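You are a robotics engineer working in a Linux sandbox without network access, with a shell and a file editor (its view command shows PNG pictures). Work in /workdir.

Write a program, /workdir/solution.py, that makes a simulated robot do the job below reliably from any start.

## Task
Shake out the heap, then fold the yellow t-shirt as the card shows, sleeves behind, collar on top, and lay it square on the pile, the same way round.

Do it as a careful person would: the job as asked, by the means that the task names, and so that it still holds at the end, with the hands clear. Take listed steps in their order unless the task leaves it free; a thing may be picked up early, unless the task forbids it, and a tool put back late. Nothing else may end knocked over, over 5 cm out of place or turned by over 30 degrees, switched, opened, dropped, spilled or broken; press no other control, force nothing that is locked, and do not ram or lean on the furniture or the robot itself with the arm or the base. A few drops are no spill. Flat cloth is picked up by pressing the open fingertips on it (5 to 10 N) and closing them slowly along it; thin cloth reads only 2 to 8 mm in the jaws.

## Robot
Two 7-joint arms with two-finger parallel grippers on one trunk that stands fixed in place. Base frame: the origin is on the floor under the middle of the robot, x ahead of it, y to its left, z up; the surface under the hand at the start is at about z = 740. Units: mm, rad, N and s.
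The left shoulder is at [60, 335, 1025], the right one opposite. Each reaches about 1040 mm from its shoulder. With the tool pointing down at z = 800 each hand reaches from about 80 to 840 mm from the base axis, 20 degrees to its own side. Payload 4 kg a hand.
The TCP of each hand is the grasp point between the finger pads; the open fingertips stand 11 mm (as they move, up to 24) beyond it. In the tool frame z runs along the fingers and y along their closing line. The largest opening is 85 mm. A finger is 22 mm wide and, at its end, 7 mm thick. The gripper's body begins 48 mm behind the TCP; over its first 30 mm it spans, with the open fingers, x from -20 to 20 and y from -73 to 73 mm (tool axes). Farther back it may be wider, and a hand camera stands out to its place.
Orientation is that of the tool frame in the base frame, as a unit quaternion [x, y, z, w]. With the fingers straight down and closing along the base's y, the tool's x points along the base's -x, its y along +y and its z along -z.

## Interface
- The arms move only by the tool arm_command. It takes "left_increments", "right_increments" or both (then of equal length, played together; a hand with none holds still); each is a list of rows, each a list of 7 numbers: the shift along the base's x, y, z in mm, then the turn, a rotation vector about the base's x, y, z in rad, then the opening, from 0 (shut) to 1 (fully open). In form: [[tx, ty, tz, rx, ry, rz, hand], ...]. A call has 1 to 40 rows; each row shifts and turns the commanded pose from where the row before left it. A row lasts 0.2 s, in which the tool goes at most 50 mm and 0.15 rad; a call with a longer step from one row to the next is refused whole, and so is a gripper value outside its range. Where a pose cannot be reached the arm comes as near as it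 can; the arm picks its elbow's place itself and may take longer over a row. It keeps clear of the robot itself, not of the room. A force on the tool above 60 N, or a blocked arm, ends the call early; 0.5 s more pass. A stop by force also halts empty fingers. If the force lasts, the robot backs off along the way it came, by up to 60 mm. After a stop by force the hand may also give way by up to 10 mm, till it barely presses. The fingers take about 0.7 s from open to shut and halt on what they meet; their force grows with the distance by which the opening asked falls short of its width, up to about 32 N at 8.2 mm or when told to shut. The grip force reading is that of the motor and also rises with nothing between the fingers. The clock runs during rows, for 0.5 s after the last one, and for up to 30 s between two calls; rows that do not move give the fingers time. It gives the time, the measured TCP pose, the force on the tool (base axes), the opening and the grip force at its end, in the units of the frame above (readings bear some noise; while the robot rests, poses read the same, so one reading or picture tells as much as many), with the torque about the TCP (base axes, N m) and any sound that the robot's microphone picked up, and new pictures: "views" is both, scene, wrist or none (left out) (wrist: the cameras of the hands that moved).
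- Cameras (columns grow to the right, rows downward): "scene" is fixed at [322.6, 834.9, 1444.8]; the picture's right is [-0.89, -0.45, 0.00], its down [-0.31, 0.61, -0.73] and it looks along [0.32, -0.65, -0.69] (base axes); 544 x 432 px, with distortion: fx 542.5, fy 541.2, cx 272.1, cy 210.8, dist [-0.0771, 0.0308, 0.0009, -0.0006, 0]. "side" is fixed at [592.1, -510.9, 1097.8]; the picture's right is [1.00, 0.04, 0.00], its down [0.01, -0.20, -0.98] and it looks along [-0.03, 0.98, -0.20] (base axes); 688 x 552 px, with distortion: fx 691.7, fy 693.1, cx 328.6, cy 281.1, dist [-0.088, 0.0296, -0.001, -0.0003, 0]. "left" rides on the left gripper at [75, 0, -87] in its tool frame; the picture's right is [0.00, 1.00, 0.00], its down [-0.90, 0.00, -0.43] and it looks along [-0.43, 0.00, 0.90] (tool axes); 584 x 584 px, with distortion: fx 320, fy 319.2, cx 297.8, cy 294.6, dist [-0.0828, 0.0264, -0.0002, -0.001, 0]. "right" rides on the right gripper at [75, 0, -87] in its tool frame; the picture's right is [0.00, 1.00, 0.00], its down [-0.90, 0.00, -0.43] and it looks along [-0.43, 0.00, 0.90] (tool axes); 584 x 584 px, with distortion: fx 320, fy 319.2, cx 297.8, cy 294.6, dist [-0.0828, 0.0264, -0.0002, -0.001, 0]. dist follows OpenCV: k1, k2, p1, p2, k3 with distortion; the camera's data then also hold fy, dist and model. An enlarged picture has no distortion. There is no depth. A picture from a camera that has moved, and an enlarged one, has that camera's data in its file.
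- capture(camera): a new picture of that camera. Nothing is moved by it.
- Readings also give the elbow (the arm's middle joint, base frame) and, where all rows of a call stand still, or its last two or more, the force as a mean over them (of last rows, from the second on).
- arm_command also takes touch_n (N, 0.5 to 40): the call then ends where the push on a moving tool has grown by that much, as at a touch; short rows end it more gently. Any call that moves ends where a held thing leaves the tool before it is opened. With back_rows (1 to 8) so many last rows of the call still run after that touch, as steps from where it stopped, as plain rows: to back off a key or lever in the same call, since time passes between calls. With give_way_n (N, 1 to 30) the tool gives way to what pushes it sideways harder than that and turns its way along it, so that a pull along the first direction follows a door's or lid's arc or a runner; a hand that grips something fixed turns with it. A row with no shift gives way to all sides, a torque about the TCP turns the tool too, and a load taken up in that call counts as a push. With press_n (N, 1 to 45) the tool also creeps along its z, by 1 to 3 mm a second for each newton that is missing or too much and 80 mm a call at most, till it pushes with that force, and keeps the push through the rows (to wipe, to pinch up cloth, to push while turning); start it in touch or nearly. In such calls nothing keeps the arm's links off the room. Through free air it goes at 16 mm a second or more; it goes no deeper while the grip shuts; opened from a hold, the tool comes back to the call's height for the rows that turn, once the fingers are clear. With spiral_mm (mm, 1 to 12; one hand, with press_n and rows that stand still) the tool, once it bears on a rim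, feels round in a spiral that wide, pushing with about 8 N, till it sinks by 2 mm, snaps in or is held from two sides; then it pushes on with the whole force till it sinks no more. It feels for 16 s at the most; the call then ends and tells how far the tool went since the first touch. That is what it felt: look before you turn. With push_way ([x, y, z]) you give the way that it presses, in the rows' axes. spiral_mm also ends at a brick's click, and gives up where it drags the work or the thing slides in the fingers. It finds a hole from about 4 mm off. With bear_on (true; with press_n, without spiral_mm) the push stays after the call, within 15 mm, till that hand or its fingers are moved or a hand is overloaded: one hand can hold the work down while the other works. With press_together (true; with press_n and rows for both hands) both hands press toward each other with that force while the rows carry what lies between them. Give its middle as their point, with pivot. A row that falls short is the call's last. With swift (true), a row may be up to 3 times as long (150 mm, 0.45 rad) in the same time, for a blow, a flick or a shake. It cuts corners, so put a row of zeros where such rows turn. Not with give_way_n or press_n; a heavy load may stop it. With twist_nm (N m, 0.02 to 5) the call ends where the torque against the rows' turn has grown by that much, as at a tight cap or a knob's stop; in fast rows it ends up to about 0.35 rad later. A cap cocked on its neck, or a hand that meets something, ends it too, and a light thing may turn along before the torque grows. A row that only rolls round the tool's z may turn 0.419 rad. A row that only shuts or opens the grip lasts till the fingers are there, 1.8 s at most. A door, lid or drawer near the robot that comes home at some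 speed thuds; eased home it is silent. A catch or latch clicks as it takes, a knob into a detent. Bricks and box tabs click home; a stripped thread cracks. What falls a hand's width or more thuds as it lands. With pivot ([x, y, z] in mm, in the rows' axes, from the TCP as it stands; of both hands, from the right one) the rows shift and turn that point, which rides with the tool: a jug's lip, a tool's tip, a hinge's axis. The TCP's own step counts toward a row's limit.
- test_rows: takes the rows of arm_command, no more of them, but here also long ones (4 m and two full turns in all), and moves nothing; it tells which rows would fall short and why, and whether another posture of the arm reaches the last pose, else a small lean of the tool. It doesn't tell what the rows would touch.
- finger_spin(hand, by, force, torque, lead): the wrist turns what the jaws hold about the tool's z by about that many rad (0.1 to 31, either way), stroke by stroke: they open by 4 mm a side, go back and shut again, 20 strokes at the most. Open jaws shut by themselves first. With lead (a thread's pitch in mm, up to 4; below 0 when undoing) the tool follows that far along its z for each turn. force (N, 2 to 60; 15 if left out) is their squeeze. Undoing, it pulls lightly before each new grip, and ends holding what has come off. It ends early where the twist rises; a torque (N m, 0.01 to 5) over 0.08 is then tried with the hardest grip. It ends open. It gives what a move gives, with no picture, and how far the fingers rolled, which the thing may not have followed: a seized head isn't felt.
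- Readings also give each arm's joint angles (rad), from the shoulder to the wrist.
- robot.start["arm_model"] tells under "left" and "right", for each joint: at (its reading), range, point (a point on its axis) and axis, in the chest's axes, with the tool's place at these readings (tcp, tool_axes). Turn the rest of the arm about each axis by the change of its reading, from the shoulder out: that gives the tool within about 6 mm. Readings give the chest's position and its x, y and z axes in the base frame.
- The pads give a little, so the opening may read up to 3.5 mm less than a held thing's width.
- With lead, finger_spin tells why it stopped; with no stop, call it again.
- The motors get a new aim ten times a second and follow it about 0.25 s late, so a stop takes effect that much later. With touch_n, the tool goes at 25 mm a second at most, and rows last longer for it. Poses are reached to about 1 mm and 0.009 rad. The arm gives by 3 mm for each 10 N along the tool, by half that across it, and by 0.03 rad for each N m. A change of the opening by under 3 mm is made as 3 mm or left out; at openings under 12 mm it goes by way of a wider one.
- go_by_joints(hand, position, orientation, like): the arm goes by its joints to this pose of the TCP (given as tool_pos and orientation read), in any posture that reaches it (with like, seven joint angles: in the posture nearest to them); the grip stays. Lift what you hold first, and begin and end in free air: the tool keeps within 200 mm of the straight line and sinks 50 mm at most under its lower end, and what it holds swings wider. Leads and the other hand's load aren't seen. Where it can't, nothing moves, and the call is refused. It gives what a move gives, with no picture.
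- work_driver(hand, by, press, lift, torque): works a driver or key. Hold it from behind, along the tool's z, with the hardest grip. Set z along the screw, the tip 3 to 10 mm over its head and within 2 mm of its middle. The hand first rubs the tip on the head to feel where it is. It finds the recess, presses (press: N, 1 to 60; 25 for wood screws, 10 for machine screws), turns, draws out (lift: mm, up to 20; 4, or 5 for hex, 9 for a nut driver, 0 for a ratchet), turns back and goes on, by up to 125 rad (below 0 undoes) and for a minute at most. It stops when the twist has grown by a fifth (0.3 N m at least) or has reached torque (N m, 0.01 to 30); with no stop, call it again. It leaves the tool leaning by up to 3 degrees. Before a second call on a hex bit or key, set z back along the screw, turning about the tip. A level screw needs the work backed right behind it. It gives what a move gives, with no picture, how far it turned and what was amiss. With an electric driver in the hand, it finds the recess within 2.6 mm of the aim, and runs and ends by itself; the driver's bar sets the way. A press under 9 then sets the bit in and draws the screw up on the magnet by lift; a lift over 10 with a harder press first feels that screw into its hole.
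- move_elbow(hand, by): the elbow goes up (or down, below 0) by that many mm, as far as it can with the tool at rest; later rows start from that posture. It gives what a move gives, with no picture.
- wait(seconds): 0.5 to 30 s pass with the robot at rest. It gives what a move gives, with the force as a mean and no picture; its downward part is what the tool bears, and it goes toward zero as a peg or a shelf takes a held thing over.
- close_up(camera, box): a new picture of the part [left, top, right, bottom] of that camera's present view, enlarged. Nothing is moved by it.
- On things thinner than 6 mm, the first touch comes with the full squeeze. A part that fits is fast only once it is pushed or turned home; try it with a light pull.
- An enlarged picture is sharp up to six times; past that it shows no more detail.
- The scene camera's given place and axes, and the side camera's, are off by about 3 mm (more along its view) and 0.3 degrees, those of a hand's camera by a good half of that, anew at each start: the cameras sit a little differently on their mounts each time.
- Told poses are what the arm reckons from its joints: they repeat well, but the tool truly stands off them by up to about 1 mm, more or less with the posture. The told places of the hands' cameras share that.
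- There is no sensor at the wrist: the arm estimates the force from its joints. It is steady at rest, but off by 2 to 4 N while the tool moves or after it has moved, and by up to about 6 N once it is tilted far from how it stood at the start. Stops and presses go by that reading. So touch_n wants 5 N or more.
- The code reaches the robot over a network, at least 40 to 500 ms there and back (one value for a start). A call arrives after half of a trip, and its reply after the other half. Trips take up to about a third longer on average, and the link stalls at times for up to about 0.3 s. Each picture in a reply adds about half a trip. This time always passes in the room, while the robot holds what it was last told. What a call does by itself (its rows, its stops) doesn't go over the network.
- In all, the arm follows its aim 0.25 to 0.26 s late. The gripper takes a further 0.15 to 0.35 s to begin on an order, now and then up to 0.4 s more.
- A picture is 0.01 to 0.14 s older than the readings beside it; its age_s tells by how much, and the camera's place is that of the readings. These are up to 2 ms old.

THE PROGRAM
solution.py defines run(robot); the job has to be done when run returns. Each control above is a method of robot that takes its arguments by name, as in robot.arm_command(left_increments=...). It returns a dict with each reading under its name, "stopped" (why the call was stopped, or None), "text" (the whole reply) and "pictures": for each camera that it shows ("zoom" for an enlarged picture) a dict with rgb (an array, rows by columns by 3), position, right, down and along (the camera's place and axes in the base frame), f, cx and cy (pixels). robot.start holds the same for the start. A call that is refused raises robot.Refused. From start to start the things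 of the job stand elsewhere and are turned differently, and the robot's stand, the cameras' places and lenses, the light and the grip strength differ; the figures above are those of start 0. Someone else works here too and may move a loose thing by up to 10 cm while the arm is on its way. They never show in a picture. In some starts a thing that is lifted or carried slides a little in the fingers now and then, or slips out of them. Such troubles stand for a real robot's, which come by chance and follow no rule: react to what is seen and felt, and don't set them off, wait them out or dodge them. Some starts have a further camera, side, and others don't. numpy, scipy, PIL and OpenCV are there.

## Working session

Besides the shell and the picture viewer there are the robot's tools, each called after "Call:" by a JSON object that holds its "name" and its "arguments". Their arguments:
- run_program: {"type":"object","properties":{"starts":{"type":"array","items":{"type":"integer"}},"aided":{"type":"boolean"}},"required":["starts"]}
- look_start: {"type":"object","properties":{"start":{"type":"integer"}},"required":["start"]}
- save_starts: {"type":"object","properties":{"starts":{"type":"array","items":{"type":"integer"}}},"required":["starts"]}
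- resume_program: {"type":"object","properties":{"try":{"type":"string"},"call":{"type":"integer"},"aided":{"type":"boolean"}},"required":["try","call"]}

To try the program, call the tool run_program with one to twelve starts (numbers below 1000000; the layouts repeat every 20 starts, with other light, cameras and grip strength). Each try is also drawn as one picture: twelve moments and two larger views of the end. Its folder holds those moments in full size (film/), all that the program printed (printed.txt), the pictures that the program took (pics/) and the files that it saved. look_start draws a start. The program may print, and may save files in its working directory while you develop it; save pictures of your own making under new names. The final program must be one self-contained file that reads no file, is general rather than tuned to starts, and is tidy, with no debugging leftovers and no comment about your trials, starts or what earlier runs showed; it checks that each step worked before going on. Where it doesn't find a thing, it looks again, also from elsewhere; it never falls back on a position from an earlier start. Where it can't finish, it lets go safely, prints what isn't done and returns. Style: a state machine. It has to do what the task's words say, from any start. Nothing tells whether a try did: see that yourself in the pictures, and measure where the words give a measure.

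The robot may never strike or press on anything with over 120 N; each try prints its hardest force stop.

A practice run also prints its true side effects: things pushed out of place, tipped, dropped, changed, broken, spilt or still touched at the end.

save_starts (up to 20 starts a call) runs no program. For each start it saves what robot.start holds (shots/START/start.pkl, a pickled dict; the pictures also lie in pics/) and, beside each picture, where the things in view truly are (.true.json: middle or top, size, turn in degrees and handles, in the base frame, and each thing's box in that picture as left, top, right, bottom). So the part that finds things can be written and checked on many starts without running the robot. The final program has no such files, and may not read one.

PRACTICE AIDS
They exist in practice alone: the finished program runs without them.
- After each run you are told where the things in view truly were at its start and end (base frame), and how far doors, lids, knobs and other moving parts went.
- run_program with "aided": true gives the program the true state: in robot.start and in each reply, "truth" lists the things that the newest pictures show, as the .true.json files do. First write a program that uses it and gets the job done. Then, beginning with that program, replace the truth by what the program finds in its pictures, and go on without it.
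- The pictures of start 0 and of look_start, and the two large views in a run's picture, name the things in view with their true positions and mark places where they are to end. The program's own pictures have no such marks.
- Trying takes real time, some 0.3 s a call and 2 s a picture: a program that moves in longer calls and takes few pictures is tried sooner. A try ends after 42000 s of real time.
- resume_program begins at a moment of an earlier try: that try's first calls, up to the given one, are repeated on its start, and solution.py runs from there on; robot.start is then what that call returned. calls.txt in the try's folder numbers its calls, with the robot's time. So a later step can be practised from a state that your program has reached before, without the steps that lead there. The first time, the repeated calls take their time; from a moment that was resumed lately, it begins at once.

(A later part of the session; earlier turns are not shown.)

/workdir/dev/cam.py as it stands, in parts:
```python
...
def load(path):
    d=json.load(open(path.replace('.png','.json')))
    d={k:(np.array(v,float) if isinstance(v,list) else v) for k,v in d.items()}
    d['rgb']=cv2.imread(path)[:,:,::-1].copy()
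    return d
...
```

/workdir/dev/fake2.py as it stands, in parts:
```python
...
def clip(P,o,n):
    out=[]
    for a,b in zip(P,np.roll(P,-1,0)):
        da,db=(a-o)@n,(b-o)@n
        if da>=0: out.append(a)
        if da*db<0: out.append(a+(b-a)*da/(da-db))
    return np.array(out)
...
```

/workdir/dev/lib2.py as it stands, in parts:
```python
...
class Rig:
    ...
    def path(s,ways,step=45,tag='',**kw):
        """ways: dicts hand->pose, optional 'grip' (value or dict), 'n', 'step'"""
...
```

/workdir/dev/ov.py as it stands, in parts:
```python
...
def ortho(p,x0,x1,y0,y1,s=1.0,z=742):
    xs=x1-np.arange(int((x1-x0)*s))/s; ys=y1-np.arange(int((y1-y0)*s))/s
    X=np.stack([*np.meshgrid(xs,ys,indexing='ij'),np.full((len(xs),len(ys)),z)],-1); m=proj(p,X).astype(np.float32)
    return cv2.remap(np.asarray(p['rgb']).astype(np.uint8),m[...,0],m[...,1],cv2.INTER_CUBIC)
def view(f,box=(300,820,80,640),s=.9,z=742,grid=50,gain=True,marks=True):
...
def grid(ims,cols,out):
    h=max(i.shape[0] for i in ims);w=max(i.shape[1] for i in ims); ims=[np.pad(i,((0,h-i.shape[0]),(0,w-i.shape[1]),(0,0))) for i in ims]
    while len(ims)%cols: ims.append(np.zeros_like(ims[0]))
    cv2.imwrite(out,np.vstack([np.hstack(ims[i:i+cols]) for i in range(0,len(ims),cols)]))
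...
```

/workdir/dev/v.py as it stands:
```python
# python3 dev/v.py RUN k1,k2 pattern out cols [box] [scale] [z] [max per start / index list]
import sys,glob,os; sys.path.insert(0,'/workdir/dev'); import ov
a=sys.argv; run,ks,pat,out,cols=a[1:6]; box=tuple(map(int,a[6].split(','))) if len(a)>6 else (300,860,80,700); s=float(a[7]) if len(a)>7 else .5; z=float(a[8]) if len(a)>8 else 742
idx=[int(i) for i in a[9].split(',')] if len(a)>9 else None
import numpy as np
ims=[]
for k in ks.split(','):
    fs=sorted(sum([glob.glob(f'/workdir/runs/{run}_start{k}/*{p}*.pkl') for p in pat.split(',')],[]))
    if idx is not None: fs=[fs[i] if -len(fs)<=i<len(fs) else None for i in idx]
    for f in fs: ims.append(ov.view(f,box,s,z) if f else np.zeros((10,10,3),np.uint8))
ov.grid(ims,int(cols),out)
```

Call:
{"name": "run_program", "arguments": {"starts": [2,12,14,15,8,3,0,7,4,9,16,6], "aided": true}}

```text
start 2: the program ran to its end; ended at 110 s after 48 calls; force stops 0; side effects: none; picture: runs/009_start2/film.png
truly, at the start (base frame, mm): small yellow t-shirt middle [569.0, 439.0, 772.0], its own corners (two of the hem, then the upper outer ends) [[490.0, 434.0, 741.0], [562.0, 443.0, 741.0], [618.0, 341.0, 741.0], [514.0, 516.0, 741.0]], the middle of its top edge [653.0, 417.0, 745.0], 20% lying open; small folded blue t-shirt middle [613.0, -4.0, 785.0], turned -80.0 degrees; small folded cream t-shirt middle [615.0, -6.0, 764.0], turned -83.0 degrees; shirt pile board middle [613.0, -9.0, 747.0], turned -82.0 degrees
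truly, at the end (base frame, mm): small yellow t-shirt middle [531.0, 409.0, 750.0], its own corners (two of the hem, then the upper outer ends) [[397.0, 215.0, 751.0], [681.0, 215.0, 757.0], [650.0, 481.0, 746.0], [341.0, 485.0, 741.0]], the middle of its top edge [555.0, 422.0, 742.0], 67% lying open; small folded blue t-shirt middle [613.0, -4.0, 785.0], turned -80.0 degrees; small folded cream t-shirt middle [615.0, -6.0, 764.0], turned -83.0 degrees; shirt pile board middle [613.0, -9.0, 747.0], turned -82.0 degrees
Not done: lay the shirt flat, face down, and what follows it: it was tried too often.

start 12: the program ran to its end; ended at 115 s after 48 calls; force stops 0; side effects: none; picture: runs/009_start12/film.png
truly, at the start (base frame, mm): small yellow t-shirt middle [569.0, 439.0, 772.0], its own corners (two of the hem, then the upper outer ends) [[490.0, 434.0, 741.0], [562.0, 443.0, 741.0], [618.0, 341.0, 741.0], [514.0, 516.0, 741.0]], the middle of its top edge [653.0, 417.0, 745.0], 20% lying open; small folded blue t-shirt middle [507.0, -3.0, 785.0], turned -85.0 degrees; small folded cream t-shirt middle [509.0, -8.0, 764.0], turned -88.0 degrees; shirt pile board middle [506.0, -8.0, 747.0], turned -86.0 degrees
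truly, at the end (base frame, mm): small yellow t-shirt middle [510.0, 391.0, 748.0], its own corners (two of the hem, then the upper outer ends) [[390.0, 183.0, 751.0], [684.0, 201.0, 752.0], [682.0, 469.0, 741.0], [323.0, 458.0, 718.0]], the middle of its top edge [515.0, 425.0, 742.0], 71% lying open; small folded blue t-shirt middle [507.0, -3.0, 785.0], turned -85.0 degrees; small folded cream t-shirt middle [509.0, -8.0, 764.0], turned -88.0 degrees; shirt pile board middle [506.0, -8.0, 747.0], turned -86.0 degrees
Not done: lay the shirt flat, face down, and what follows it: it was tried too often.

start 14: the program ran to its end; ended at 222 s after 115 calls; force stops 0; side effects: none; picture: runs/009_start14/film.png
truly, at the start (base frame, mm): small yellow t-shirt middle [569.0, 439.0, 772.0], its own corners (two of the hem, then the upper outer ends) [[490.0, 435.0, 741.0], [562.0, 444.0, 741.0], [618.0, 341.0, 741.0], [514.0, 516.0, 741.0]], the middle of its top edge [653.0, 417.0, 745.0], 20% lying open; small folded blue t-shirt middle [575.0, -8.0, 785.0], turned -110.0 degrees; small folded cream t-shirt middle [569.0, -12.0, 764.0], turned -113.0 degrees; shirt pile board middle [572.0, -12.0, 747.0], turned -112.0 degrees
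truly, at the end (base frame, mm): small yellow t-shirt middle [575.0, -4.0, 811.0], its own corners (two of the hem, then the upper outer ends) [[671.0, 41.0, 799.0], [575.0, -99.0, 806.0], [621.0, -76.0, 797.0], [620.0, -35.0, 800.0]], the middle of its top edge [688.0, -48.0, 789.0], 31% lying open; small folded blue t-shirt middle [575.0, -7.0, 785.0], turned -110.0 degrees; small folded cream t-shirt middle [569.0, -12.0, 764.0], turned -113.0 degrees; shirt pile board middle [572.0, -12.0, 747.0], turned -112.0 degrees
The shirt lies on the pile, 207 by 231 mm, 5 mm along and 6 mm across from its middle, turned by 4 degrees; neckline 0.89.

start 15: the program ran to its end; ended at 106 s after 48 calls; force stops 0; side effects: none; picture: runs/009_start15/film.png
truly, at the start (base frame, mm): small yellow t-shirt middle [569.0, 439.0, 772.0], its own corners (two of the hem, then the upper outer ends) [[490.0, 434.0, 741.0], [562.0, 443.0, 741.0], [618.0, 341.0, 741.0], [514.0, 516.0, 741.0]], the middle of its top edge [653.0, 417.0, 745.0], 20% lying open; small folded blue t-shirt middle [593.0, -19.0, 785.0], turned -75.0 degrees; small folded cream t-shirt middle [595.0, -21.0, 764.0], turned -78.0 degrees; shirt pile board middle [593.0, -24.0, 747.0], turned -76.0 degrees
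truly, at the end (base frame, mm): small yellow t-shirt middle [530.0, 391.0, 748.0], its own corners (two of the hem, then the upper outer ends) [[413.0, 204.0, 748.0], [681.0, 190.0, 755.0], [695.0, 477.0, 741.0], [352.0, 493.0, 752.0]], the middle of its top edge [547.0, 426.0, 742.0], 74% lying open; small folded blue t-shirt middle [593.0, -19.0, 785.0], turned -75.0 degrees; small folded cream t-shirt middle [595.0, -21.0, 764.0], turned -78.0 degrees; shirt pile board middle [593.0, -24.0, 747.0], turned -76.0 degrees
Not done: lay the shirt flat, face down, and what follows it: it was tried too often.

start 8: the program ran to its end; ended at 117 s after 48 calls; force stops 0; side effects: none; picture: runs/009_start8/film.png
truly, at the start (base frame, mm): small yellow t-shirt middle [569.0, 439.0, 772.0], its own corners (two of the hem, then the upper outer ends) [[490.0, 434.0, 741.0], [562.0, 443.0, 741.0], [618.0, 341.0, 741.0], [514.0, 516.0, 741.0]], the middle of its top edge [653.0, 417.0, 745.0], 20% lying open; small folded blue t-shirt middle [575.0, -2.0, 785.0], turned -99.0 degrees; small folded cream t-shirt middle [572.0, -15.0, 764.0], turned -102.0 degrees; shirt pile board middle [573.0, -7.0, 747.0], turned -100.0 degrees
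truly, at the end (base frame, mm): small yellow t-shirt middle [530.0, 404.0, 747.0], its own corners (two of the hem, then the upper outer ends) [[398.0, 219.0, 764.0], [686.0, 208.0, 750.0], [699.0, 517.0, 741.0], [319.0, 488.0, 718.0]], the middle of its top edge [543.0, 410.0, 742.0], 68% lying open; small folded blue t-shirt middle [575.0, -2.0, 785.0], turned -99.0 degrees; small folded cream t-shirt middle [572.0, -15.0, 764.0], turned -102.0 degrees; shirt pile board middle [573.0, -7.0, 747.0], turned -100.0 degrees
Not done: lay the shirt flat, face down, and what follows it: it was tried too often.

start 3: the program ran to its end; ended at 229 s after 115 calls; force stops 0; side effects: none; picture: runs/009_start3/film.png
truly, at the start (base frame, mm): small yellow t-shirt middle [569.0, 439.0, 772.0], its own corners (two of the hem, then the upper outer ends) [[490.0, 434.0, 741.0], [562.0, 443.0, 741.0], [618.0, 341.0, 741.0], [514.0, 516.0, 741.0]], the middle of its top edge [653.0, 417.0, 745.0], 20% lying open; small folded blue t-shirt middle [615.0, -6.0, 785.0], turned -107.0 degrees; small folded cream t-shirt middle [610.0, -13.0, 764.0], turned -110.0 degrees; shirt pile board middle [612.0, -10.0, 747.0], turned -108.0 degrees
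truly, at the end (base frame, mm): small yellow t-shirt middle [634.0, -17.0, 808.0], its own corners (two of the hem, then the upper outer ends) [[659.0, -135.0, 795.0], [705.0, 20.0, 805.0], [715.0, 6.0, 820.0], [677.0, -27.0, 813.0]], the middle of its top edge [733.0, -41.0, 784.0], 30% lying open; small folded blue t-shirt middle [615.0, -6.0, 785.0], turned -107.0 degrees; small folded cream t-shirt middle [610.0, -13.0, 764.0], turned -110.0 degrees; shirt pile board middle [612.0, -10.0, 747.0], turned -108.0 degrees
The shirt lies on the pile, 216 by 224 mm, 19 mm along and -5 mm across from its middle, turned by -6 degrees; neckline 0.05.

start 0: the program ran to its end; ended at 194 s after 114 calls; force stops 0; side effects: none; picture: runs/009_start0/film.png
truly, at the start (base frame, mm): small yellow t-shirt middle [569.0, 439.0, 772.0], its own corners (two of the hem, then the upper outer ends) [[490.0, 434.0, 741.0], [562.0, 443.0, 741.0], [618.0, 341.0, 741.0], [514.0, 516.0, 741.0]], the middle of its top edge [653.0, 417.0, 745.0], 20% lying open; small folded blue t-shirt middle [511.0, -29.0, 785.0], turned -92.0 degrees; small folded cream t-shirt middle [509.0, -40.0, 764.0], turned -95.0 degrees; shirt pile board middle [509.0, -34.0, 747.0], turned -93.0 degrees
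truly, at the end (base frame, mm): small yellow t-shirt middle [493.0, -22.0, 810.0], its own corners (two of the hem, then the upper outer ends) [[570.0, 10.0, 804.0], [551.0, -89.0, 804.0], [540.0, -46.0, 802.0], [501.0, -36.0, 815.0]], the middle of its top edge [625.0, -23.0, 797.0], 30% lying open; small folded blue t-shirt middle [511.0, -29.0, 785.0], turned -92.0 degrees; small folded cream t-shirt middle [509.0, -40.0, 764.0], turned -95.0 degrees; shirt pile board middle [509.0, -34.0, 747.0], turned -93.0 degrees
The shirt lies on the pile, 197 by 247 mm, 3 mm along and 3 mm across from its middle, turned by -2 degrees; neckline 0.81.

start 7: the program ran to its end; ended at 195 s after 114 calls; force stops 0; side effects: none; picture: runs/009_start7/film.png
truly, at the start (base frame, mm): small yellow t-shirt middle [569.0, 439.0, 772.0], its own corners (two of the hem, then the upper outer ends) [[490.0, 434.0, 741.0], [562.0, 443.0, 741.0], [618.0, 341.0, 741.0], [514.0, 516.0, 741.0]], the middle of its top edge [653.0, 417.0, 745.0], 20% lying open; small folded blue t-shirt middle [606.0, -1.0, 785.0], turned -66.0 degrees; small folded cream t-shirt middle [608.0, -10.0, 764.0], turned -68.0 degrees; shirt pile board middle [607.0, -6.0, 747.0], turned -67.0 degrees
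truly, at the end (base frame, mm): small yellow t-shirt middle [617.0, 2.0, 809.0], its own corners (two of the hem, then the upper outer ends) [[706.0, -36.0, 807.0], [674.0, 64.0, 809.0], [644.0, -1.0, 815.0], [641.0, 35.0, 824.0]], the middle of its top edge [716.0, 59.0, 781.0], 30% lying open; small folded blue t-shirt middle [606.0, -1.0, 785.0], turned -66.0 degrees; small folded cream t-shirt middle [608.0, -10.0, 764.0], turned -68.0 degrees; shirt pile board middle [607.0, -6.0, 747.0], turned -67.0 degrees
truly, parts that move: teal gift mailer left front ear turns from 90 (shut) to 0 (open) degrees: -0 at the start, -0 to -0 on the way, -0 at the end; teal gift mailer front wall turns from 90 (shut) to 0 (open) degrees: 0 at the start, 0 to 0 on the way, 0 at the end; teal gift mailer right front ear turns from 90 (shut) to 0 (open) degrees: -0 at the start, -0 to -0 on the way, -0 at the end
The shirt lies on the pile, 205 by 225 mm, 20 mm along and -5 mm across from its middle, turned by -2 degrees; neckline 0.22.

start 4: the program ran to its end; ended at 186 s after 109 calls; force stops 0; side effects: none; picture: runs/009_start4/film.png
truly, at the start (base frame, mm): small yellow t-shirt middle [569.0, 439.0, 772.0], its own corners (two of the hem, then the upper outer ends) [[490.0, 435.0, 741.0], [562.0, 444.0, 741.0], [618.0, 341.0, 741.0], [514.0, 516.0, 741.0]], the middle of its top edge [653.0, 417.0, 745.0], 20% lying open; small folded blue t-shirt middle [536.0, -6.0, 785.0], turned -97.0 degrees; small folded cream t-shirt middle [533.0, -21.0, 764.0], turned -100.0 degrees; shirt pile board middle [534.0, -11.0, 747.0], turned -99.0 degrees
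truly, at the end (base frame, mm): small yellow t-shirt middle [546.0, -16.0, 802.0], its own corners (two of the hem, then the upper outer ends) [[585.0, -154.0, 752.0], [621.0, 82.0, 769.0], [579.0, -23.0, 808.0], [614.0, -35.0, 807.0]], the middle of its top edge [667.0, -16.0, 780.0], 36% lying open; small folded blue t-shirt middle [536.0, -6.0, 785.0], turned -97.0 degrees; small folded cream t-shirt middle [533.0, -21.0, 764.0], turned -100.0 degrees; shirt pile board middle [534.0, -11.0, 747.0], turned -99.0 degrees
The shirt lies on the pile, 241 by 231 mm, 27 mm along and -11 mm across from its middle, turned by 3 degrees; neckline 0.06.

start 9: the program ran to its end; ended at 218 s after 114 calls; force stops 0; side effects: none; picture: runs/009_start9/film.png
truly, at the start (base frame, mm): small yellow t-shirt middle [563.0, 421.0, 772.0], its own corners (two of the hem, then the upper outer ends) [[642.0, 425.0, 741.0], [570.0, 416.0, 741.0], [514.0, 519.0, 741.0], [618.0, 344.0, 741.0]], the middle of its top edge [479.0, 443.0, 745.0], 20% lying open; small folded blue t-shirt middle [626.0, -36.0, 785.0], turned -87.0 degrees; small folded cream t-shirt middle [627.0, -44.0, 764.0], turned -90.0 degrees; shirt pile board middle [625.0, -41.0, 747.0], turned -88.0 degrees
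truly, at the end (base frame, mm): small yellow t-shirt middle [610.0, -43.0, 810.0], its own corners (two of the hem, then the upper outer ends) [[685.0, 36.0, 797.0], [682.0, -122.0, 800.0], [639.0, -21.0, 818.0], [611.0, -49.0, 809.0]], the middle of its top edge [740.0, -44.0, 797.0], 30% lying open; small folded blue t-shirt middle [626.0, -36.0, 785.0], turned -87.0 degrees; small folded cream t-shirt middle [627.0, -44.0, 764.0], turned -90.0 degrees; shirt pile board middle [625.0, -41.0, 747.0], turned -88.0 degrees
The shirt lies on the pile, 207 by 240 mm, 7 mm along and -12 mm across from its middle, turned by -5 degrees; neckline 0.84.

start 16: the program ran to its end; ended at 209 s after 114 calls; force stops 0; side effects: none; picture: runs/009_start16/film.png
truly, at the start (base frame, mm): small yellow t-shirt middle [563.0, 421.0, 772.0], its own corners (two of the hem, then the upper outer ends) [[642.0, 425.0, 741.0], [570.0, 416.0, 741.0], [514.0, 519.0, 741.0], [618.0, 344.0, 741.0]], the middle of its top edge [479.0, 443.0, 745.0], 20% lying open; small folded blue t-shirt middle [594.0, -1.0, 785.0], turned -98.0 degrees; small folded cream t-shirt middle [592.0, -15.0, 764.0], turned -101.0 degrees; shirt pile board middle [593.0, -6.0, 747.0], turned -99.0 degrees
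truly, at the end (base frame, mm): small yellow t-shirt middle [593.0, 1.0, 809.0], its own corners (two of the hem, then the upper outer ends) [[691.0, 47.0, 800.0], [663.0, -119.0, 772.0], [603.0, -7.0, 807.0], [616.0, -38.0, 801.0]], the middle of its top edge [715.0, -17.0, 791.0], 31% lying open; small folded blue t-shirt middle [594.0, -2.0, 785.0], turned -98.0 degrees; small folded cream t-shirt middle [592.0, -15.0, 764.0], turned -101.0 degrees; shirt pile board middle [592.0, -6.0, 747.0], turned -99.0 degrees
The shirt lies on the pile, 218 by 231 mm, 15 mm along and -9 mm across from its middle, turned by 2 degrees; neckline 0.82.

start 6: the program ran to its end; ended at 113 s after 49 calls; force stops 0; side effects: none; picture: runs/009_start6/film.png
truly, at the start (base frame, mm): small yellow t-shirt middle [563.0, 421.0, 772.0], its own corners (two of the hem, then the upper outer ends) [[642.0, 425.0, 741.0], [570.0, 416.0, 741.0], [514.0, 519.0, 741.0], [618.0, 344.0, 741.0]], the middle of its top edge [479.0, 443.0, 745.0], 20% lying open; small folded blue t-shirt middle [596.0, -9.0, 785.0], turned -73.0 degrees; small folded cream t-shirt middle [598.0, -12.0, 764.0], turned -76.0 degrees; shirt pile board middle [596.0, -14.0, 747.0], turned -74.0 degrees
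truly, at the end (base frame, mm): small yellow t-shirt middle [528.0, 404.0, 749.0], its own corners (two of the hem, then the upper outer ends) [[687.0, 215.0, 748.0], [402.0, 228.0, 753.0], [360.0, 443.0, 748.0], [669.0, 523.0, 747.0]], the middle of its top edge [530.0, 425.0, 742.0], 67% lying open; small folded blue t-shirt middle [596.0, -9.0, 785.0], turned -73.0 degrees; small folded cream t-shirt middle [598.0, -12.0, 764.0], turned -76.0 degrees; shirt pile board middle [596.0, -14.0, 747.0], turned -74.0 degrees
Not done: lay the shirt flat, face down, and what follows it: it was tried too often.
```

```bash
cd /workdir; for k in 2 12 15 8 6 14 3 0 7 4 9 16; do echo "== $k"; grep -h "assess \|forced\|! off\|Trouble" runs/009_start$k/log.txt runs/009_start$k/printed.txt | cut -c1-170 | head -12; tail -3 runs/009_start$k/log.txt | grep -o "real=[0-9]*" | tail -1; grep -o "real=[0-9]*" runs/009_start$k/log.txt | tail -1; done; python3 dev/v.py 009 2,12,15,8,6,14,3,0,7,4,9,16 assess_leftzoom out/a.png 6 300,860,80,700 .45 742 1,2,3
```

```text
== 2
     assess SHAKE hem None face_up False top None laid None
     ! off right 11 0.01 [520, 236, 1185, 94, 19, 24] [0.96, 0.677, 0.257, 0.55, -0.206, 1.396, 0.815]
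     ! off right 11 0.01 [520, 165, 1185, 94, 16, 18] [0.904, 0.63, 0.264, 0.579, -0.19, 1.532, 0.881]
     assess SPREAD hem ([564, 308], -88.1) face_up True top None laid None
     ! off right 12 0.01 [480, 234, 1220, -90, 19, 26] [1.183, 0.616, 0.791, 0.653, -0.609, 1.436, -2.279]
     ! off right 11 0.02 [480, 234, 1220, -90, 19, 26] [1.187, 0.609, 0.787, 0.667, -0.6, 1.428, -2.274]
     ! off right 12 0.01 [772, 186, 854, -98, 25, 19] [0.763, 1.216, 0.649, 0.588, -0.778, 0.906, -2.058]
     ! off right 13 0.01 [410, -120, 1060, 30, 9, 5] [0.742, 0.103, 0.241, 1.684, -0.024, 1.197, 0.026]
     assess SPREAD hem ([817, 319], -10.7) face_up True top None laid [379.85402103 378.5304857 ]
     ! off right 12 0.01 [480, 234, 1220, 90, 19, 26] [0.993, 0.597, 0.202, 0.59, -0.152, 1.415, 0.689]
     ! off right 11 0.01 [399, 230, 865, 0, 0, 0] [1.143, 0.984, 0.353, 0.848, -0.311, 1.356, -0.874]
     ! off right 11 0.01 [410, -120, 1060, 30, 9, 5] [0.871, 0.106, 0.38, 1.684, -0.047, 1.197, 0.037]
real=3112
real=3112
== 12
     assess SHAKE hem None face_up False top None laid None
     assess SPREAD hem ([521, 261], -89.5) face_up True top None laid None
     assess SPREAD hem ([811, 386], 0.2) face_up True top None laid [364.16490025 397.60228929]
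     assess SPREAD hem ([522, 194], -86.7) face_up True top None laid None
real=3159
real=3159
== 15
     assess SHAKE hem None face_up False top None laid None
     ! off right 11 0.01 [520, 165, 1185, 93, 16, 18] [0.956, 0.634, 0.421, 0.585, -0.304, 1.545, 0.904]
     assess SPREAD hem ([521, 261], -89.0) face_up True top None laid None
     assess SPREAD hem ([745, 326], 0.6) face_up True top None laid [327. 330.]
     assess SPREAD hem ([526, 180], -89.0) face_up True top None laid None
real=2907
real=2907
== 8
     assess SHAKE hem None face_up False top None laid None
     assess SPREAD hem ([562, 304], -87.1) face_up True top None laid None
     assess SPREAD hem ([797, 319], -13.0) face_up True top None laid [368.00027677 397.1445884 ]
     ! off right 12 0.02 [399, 230, 865, 0, 0, 0] [1.131, 0.976, 0.309, 0.857, -0.276, 1.346, -0.888]
     ! off right 12 0.01 [410, -120, 1060, 30, 9, 5] [0.82, 0.103, 0.326, 1.686, -0.045, 1.199, 0.037]
     assess SPREAD hem ([533, 205], -90.0) face_up True top None laid None
     ! off right 12 0.01 [410, -120, 1060, 30, 9, 5] [0.819, 0.103, 0.326, 1.686, -0.045, 1.197, 0.04]
real=3130
real=3130
== 6
     assess SHAKE hem None face_up False top None laid None
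     assess SPREAD hem ([558, 262], -81.9) face_up True top None laid None
     assess SPREAD hem ([781, 339], -4.2) face_up True top None laid [352.45854184 358.01108434]
     assess SPREAD hem ([524, 207], -91.9) face_up True top None laid None
real=2993
real=2993
== 14
     assess SHAKE hem None face_up False top None laid None
     assess SPREAD hem ([568, 316], -90.6) face_up False top None laid None
     assess FOLD_SIDES hem ([752, 342], -4.2) face_up False top ([322, 356], -1.6) laid [324.17097609 378.06161408]
real=4979
real=4979
== 3
     assess SHAKE hem None face_up False top None laid None
     assess SPREAD hem ([526, 238], -89.3) face_up True top None laid None
     assess FOLD_SIDES hem ([701, 342], -1.4) face_up False top ([288, 332], 1.8) laid [288. 340.]
real=5039
real=5039
== 0
     assess SHAKE hem None face_up False top None laid None
     assess SPREAD hem ([562, 307], -89.6) face_up False top None laid None
     assess FOLD_SIDES hem ([744, 377], 0.8) face_up False top ([312, 371], 0.7) laid [312. 380.]
real=4666
real=4666
== 7
     assess SHAKE hem None face_up False top None laid None
     assess SPREAD hem ([507, 259], -90.4) face_up True top None laid None
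     assess FOLD_SIDES hem ([698, 349], -1.0) face_up False top ([284, 335], 2.3) laid [283. 350.]
real=4629
real=4629
== 4
     assess SHAKE hem None face_up False top None laid None
     assess SPREAD hem ([518, 271], -90.0) face_up True top None laid None
     assess FOLD_SIDES hem ([717, 387], -2.8) face_up False top ([296, 380], 1.7) laid [296. 380.]
real=4358
real=4358
== 9
     assess SHAKE hem None face_up False top None laid None
     assess SPREAD hem ([554, 259], -81.7) face_up True top None laid None
     assess FOLD_SIDES hem ([780, 334], 1.6) face_up False top ([356, 318], 2.0) laid [359.0790846  322.22011011]
real=4952
real=4952
== 16
     assess SHAKE hem None face_up False top None laid None
     assess SPREAD hem ([552, 257], -83.7) face_up True top None laid None
     assess FOLD_SIDES hem ([808, 370], -2.6) face_up False top ([390, 382], -1.5) laid [371.41686285 387.45380749]
real=4707
real=4707
```

View /workdir/out/a.png

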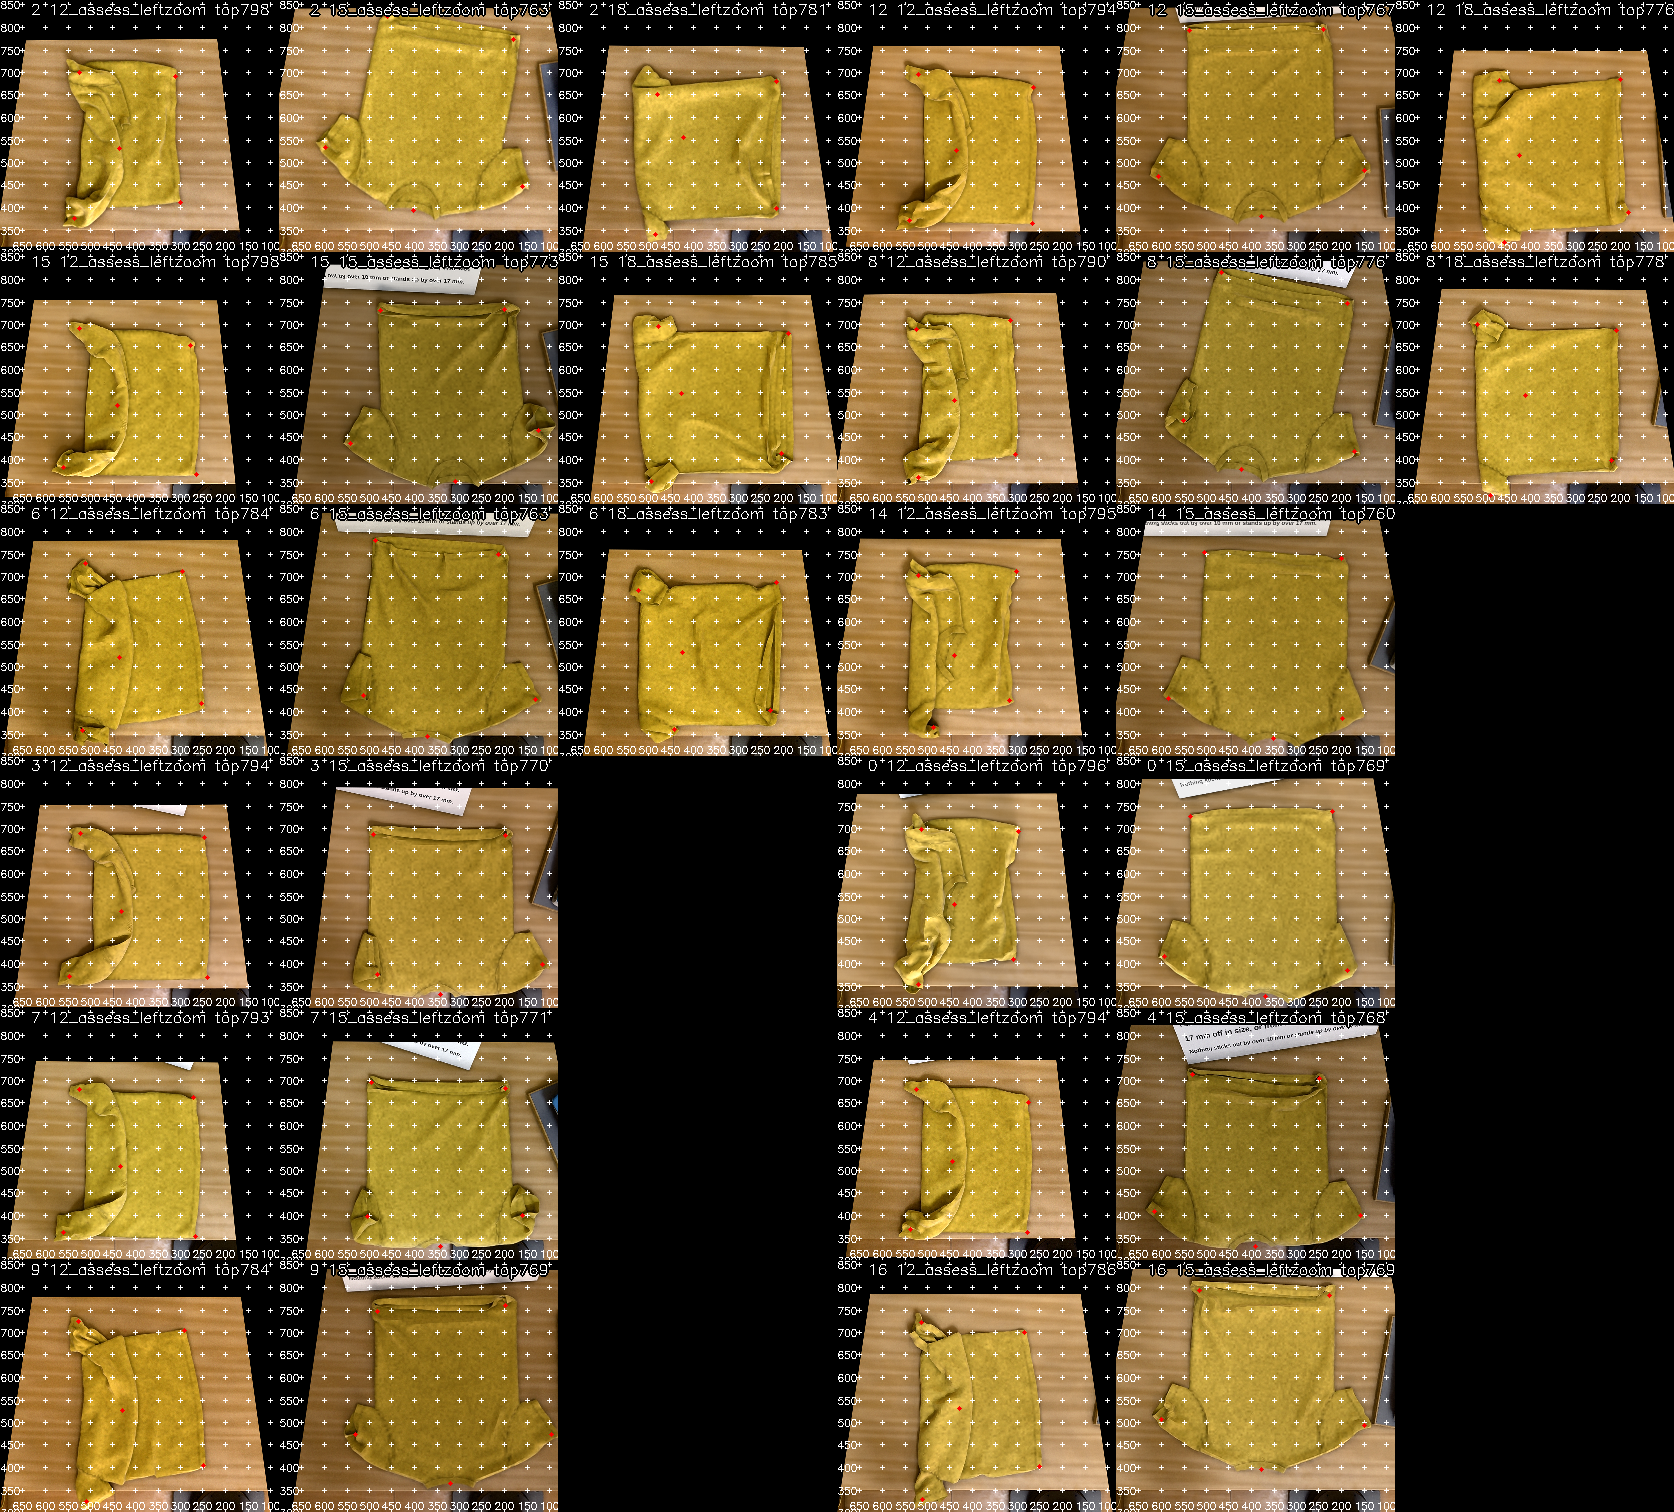

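```bash
cd /workdir && ls runs/009_start14/*.pkl | xargs -n1 basename | tr '\n' ' '; python3 dev/v.py 009 14,0,9,16,3,7,4 fold_sides_leftzoom,fold_corners_leftzoom,fold_hem_leftzoom out/a.png 8 290,830,140,600 .46 745 0,1,2,3
```

```text
01_survey_left.pkl 02_survey_right.pkl 03_survey_right.pkl 04_survey_rightzoom.pkl 05_survey_right.pkl 06_survey_rightzoom.pkl 07_assess_left.pkl 08_assess_left.pkl 09_assess_leftzoom.pkl 10_assess_left.pkl 11_assess_left.pkl 12_assess_leftzoom.pkl 13_assess_left.pkl 14_assess_left.pkl 15_assess_leftzoom.pkl 16_fold_sides_left.pkl 17_fold_sides_left.pkl 18_fold_sides_leftzoom.pkl 19_fold_sides_left.pkl 20_fold_sides_left.pkl 21_fold_sides_leftzoom.pkl 22_fold_corners_left.pkl 23_fold_corners_left.pkl 24_fold_corners_left.pkl 25_fold_corners_left.pkl 26_fold_corners_left.pkl 27_fold_corners_left.pkl 28_fold_corners_leftzoom.pkl 29_fold_hem_left.pkl 30_fold_hem_left.pkl 31_fold_hem_scene.pkl 32_fold_hem_side.pkl 33_fold_hem_left.pkl 34_fold_hem_left.pkl 35_fold_hem_leftzoom.pkl 36_fold_hem_left.pkl 37_fold_hem_leftzoom.pkl 38_turn_over_right.pkl 39_turn_over_right.pkl 40_turn_over_rightzoom.pkl 41_turn_over_right.pkl 42_turn_over_rightzoom.pkl 43_turn_over_left.pkl 44_turn_over_left.pkl 45_turn_over_scene.pkl 46_turn_over_side.pkl 47_turn_over_left.pkl 48_turn_over_scene.pkl 49_turn_over_side.pkl 50_inspect_right.pkl 51_inspect_rightzoom.pkl 52_inspect_right.pkl 53_inspect_rightzoom.pkl 54_inspect_scene.pkl 55_inspect_side.pkl 
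```

View /workdir/out/a.png

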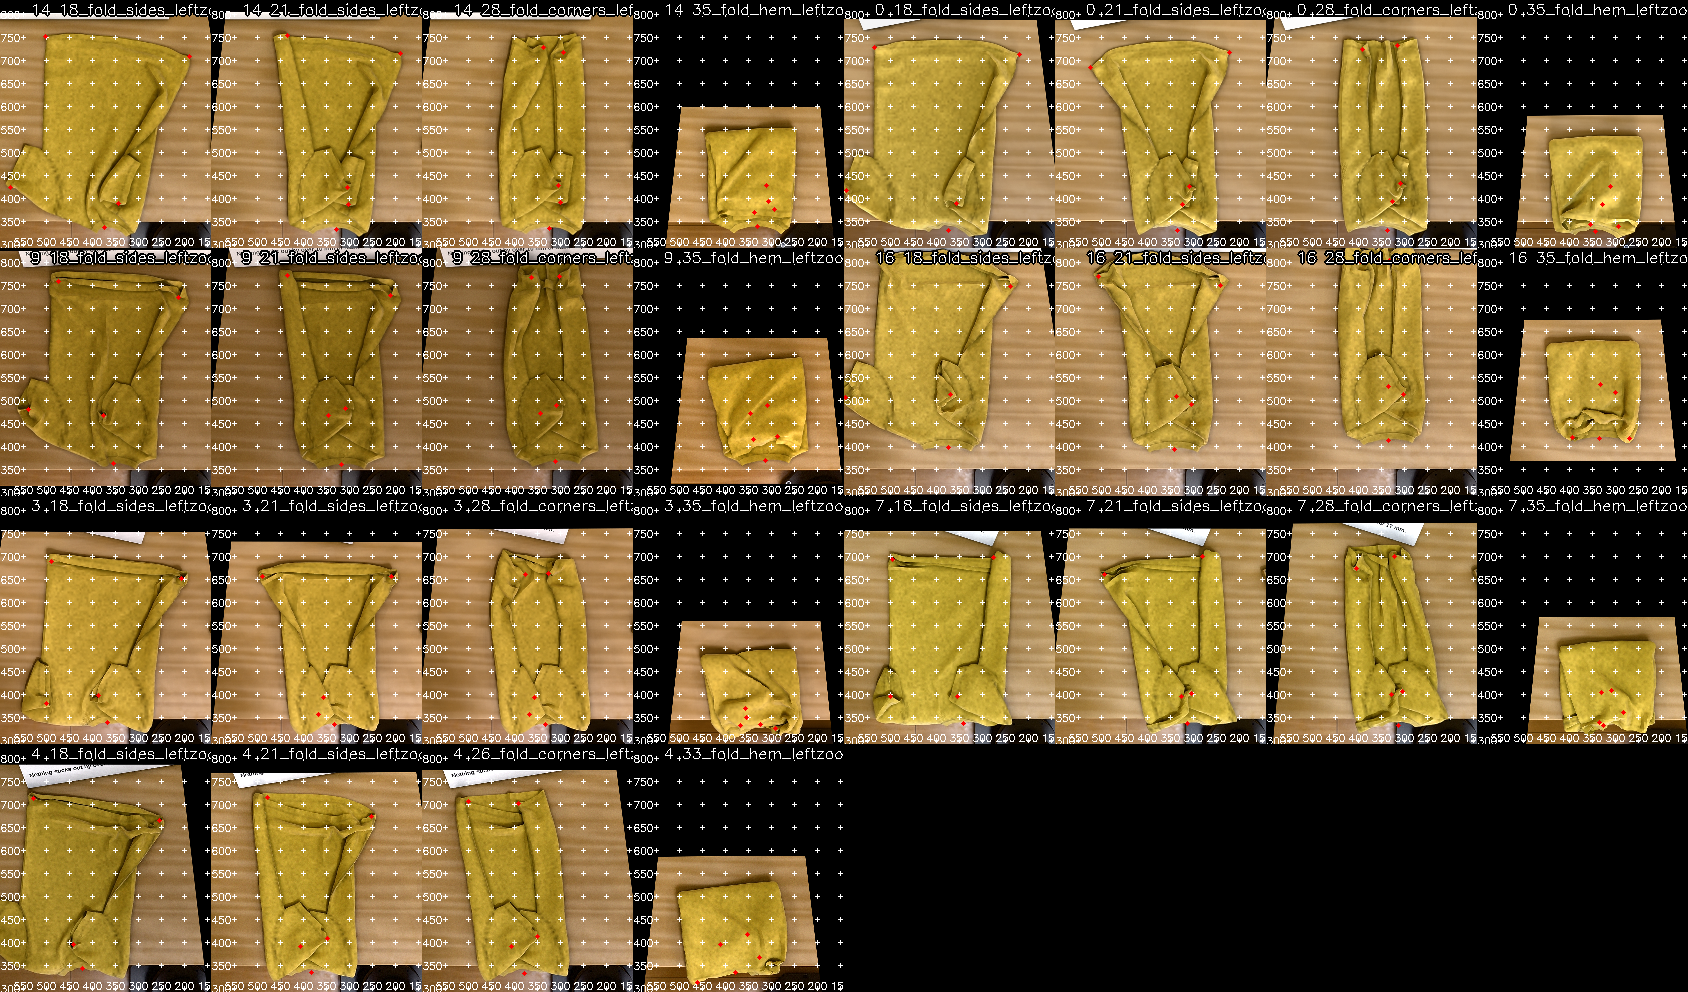

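```bash
cd /workdir && cat > dev/w.py <<'E'
# python3 dev/w.py RUN ks pattern:index:z[,pattern:index:z..] out cols halfx halfy scale  -> views centred on the yellow cloth
import sys,glob,pickle; sys.path.insert(0,'/workdir/dev'); import ov,numpy as np,cv2
a=sys.argv; run,ks,pats,out,cols=a[1:6]; hx,hy,s=int(a[6]),int(a[7]),float(a[8]); ims=[]
for k in ks.split(','):
    for pt in pats.split(','):
        p,i,z=pt.split(':'); fs=sorted(glob.glob(f'/workdir/runs/{run}_start{k}/*{p}.pkl')); i=int(i); z=float(z)
        if not -len(fs)<=i<len(fs): ims.append(np.zeros((10,10,3),np.uint8)); continue
        P=pickle.load(open(fs[i],'rb')); im=ov.ortho(P,250,900,-250,750,.25,z).astype(float); r,g,b=np.moveaxis(im,-1,0)
        m=((g-b)/np.maximum(r-b,10)>.68)&((r-b)/np.maximum(r,20)>.4)&(r>40); m=cv2.morphologyEx(m.astype(np.uint8),cv2.MORPH_OPEN,np.ones((3,3)))
        q=np.argwhere(m); c=(q.min(0)+q.max(0))/2 if len(q) else np.array([80,90]); cx,cy=int(900-c[0]*4),int(750-c[1]*4)
        ims.append(ov.view(fs[i],(cx-hx,cx+hx,cy-hy,cy+hy),s,z))
ov.grid(ims,int(cols),out)
E
python3 dev/w.py 009 14,0,9,16,3,7,4 fold_hem_leftzoom:0:755,inspect_rightzoom:0:810 out/a.png 4 150 150 1.35
```

```text
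(no output)
```

View /workdir/out/a.png

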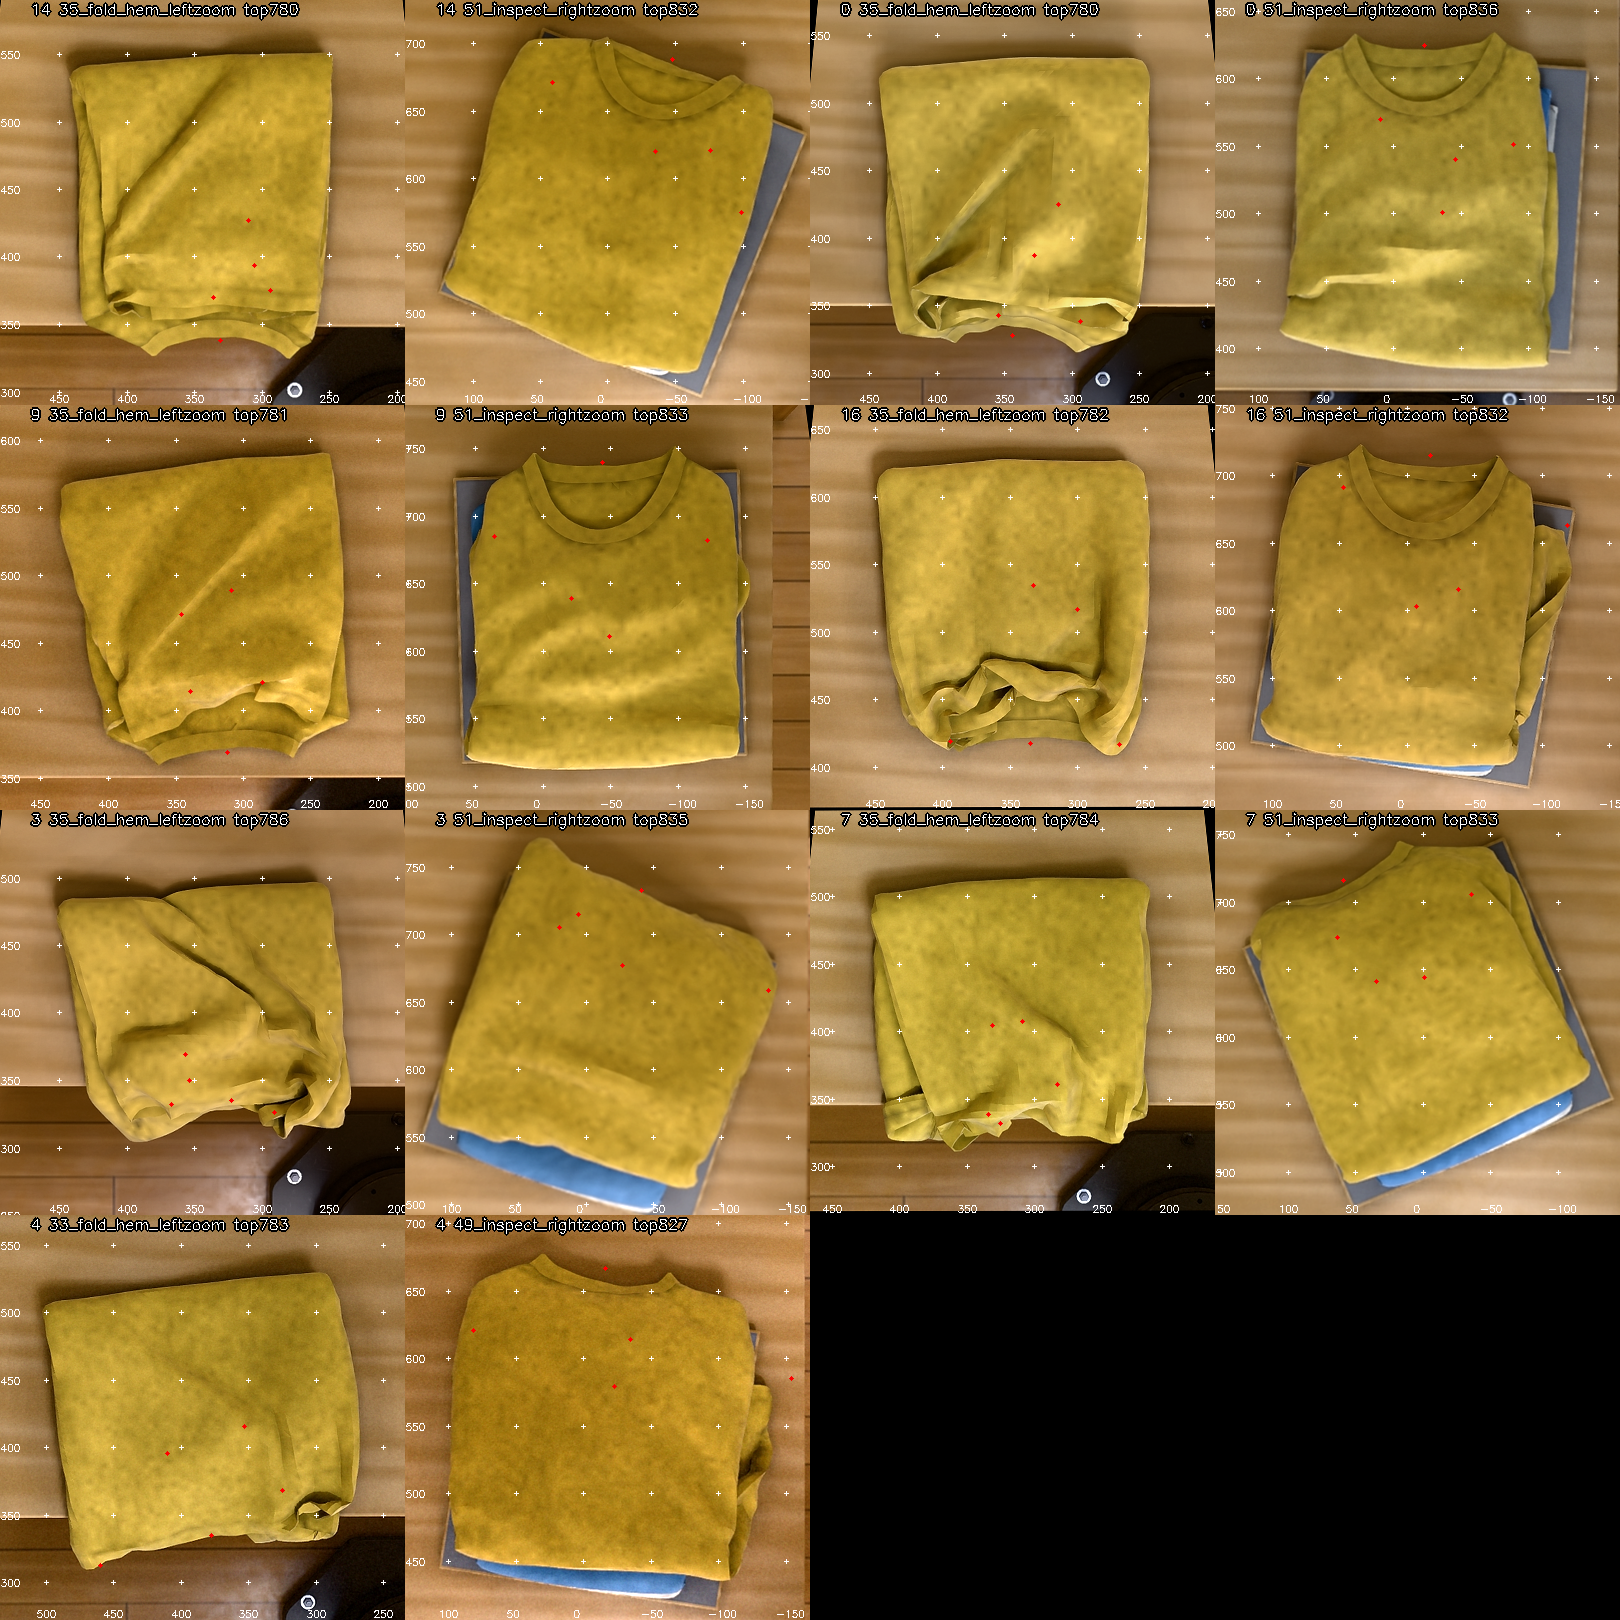

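```bash
cd /workdir && cat > dev/raw.py <<'E'
# python3 dev/raw.py RUN ks pattern:index[:l,t,r,b];... out cols size
import sys,glob,pickle,numpy as np,cv2,os; sys.path.insert(0,'/workdir/dev'); import ov
a=sys.argv; run,ks,pats,out,cols,S=a[1:7]; S=int(S); ims=[]
for k in ks.split(','):
    for pt in pats.split(';'):
        q=pt.split(':'); fs=sorted(glob.glob(f'/workdir/runs/{run}_start{k}/*{q[0]}.pkl')); i=int(q[1])
        if not -len(fs)<=i<len(fs): ims.append(np.zeros((10,10,3),np.uint8)); continue
        im=pickle.load(open(fs[i],'rb'))['rgb'][...,::-1]
        if len(q)>2: l,t,r,b=map(int,q[2].split(',')); im=im[t:b,l:r]
        im=cv2.resize(np.ascontiguousarray(im),None,fx=S/max(im.shape[:2]),fy=S/max(im.shape[:2]),interpolation=cv2.INTER_CUBIC)
        im=np.clip(im*(225/np.percentile(im,98)),0,255).astype(np.uint8)
        cv2.putText(im,k+' '+os.path.basename(fs[i])[:-4],(4,14),0,.5,(255,255,255),1); ims.append(im)
ov.grid(ims,int(cols),out)
E
for k in 14 0 9 16 3 7 4; do echo $k $(ls runs/009_start$k | grep -c side.pkl); done; python3 dev/raw.py 009 14,0,9,16 "turn_over_left:0;turn_over_scene:0:180,40,480,340;turn_over_left:2;turn_over_scene:1:180,40,480,340;inspect_scene:0:240,80,440,280" out/a.png 5 340
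```

```text
14 4
0 4
9 4
16 4
3 4
7 4
4 4
```

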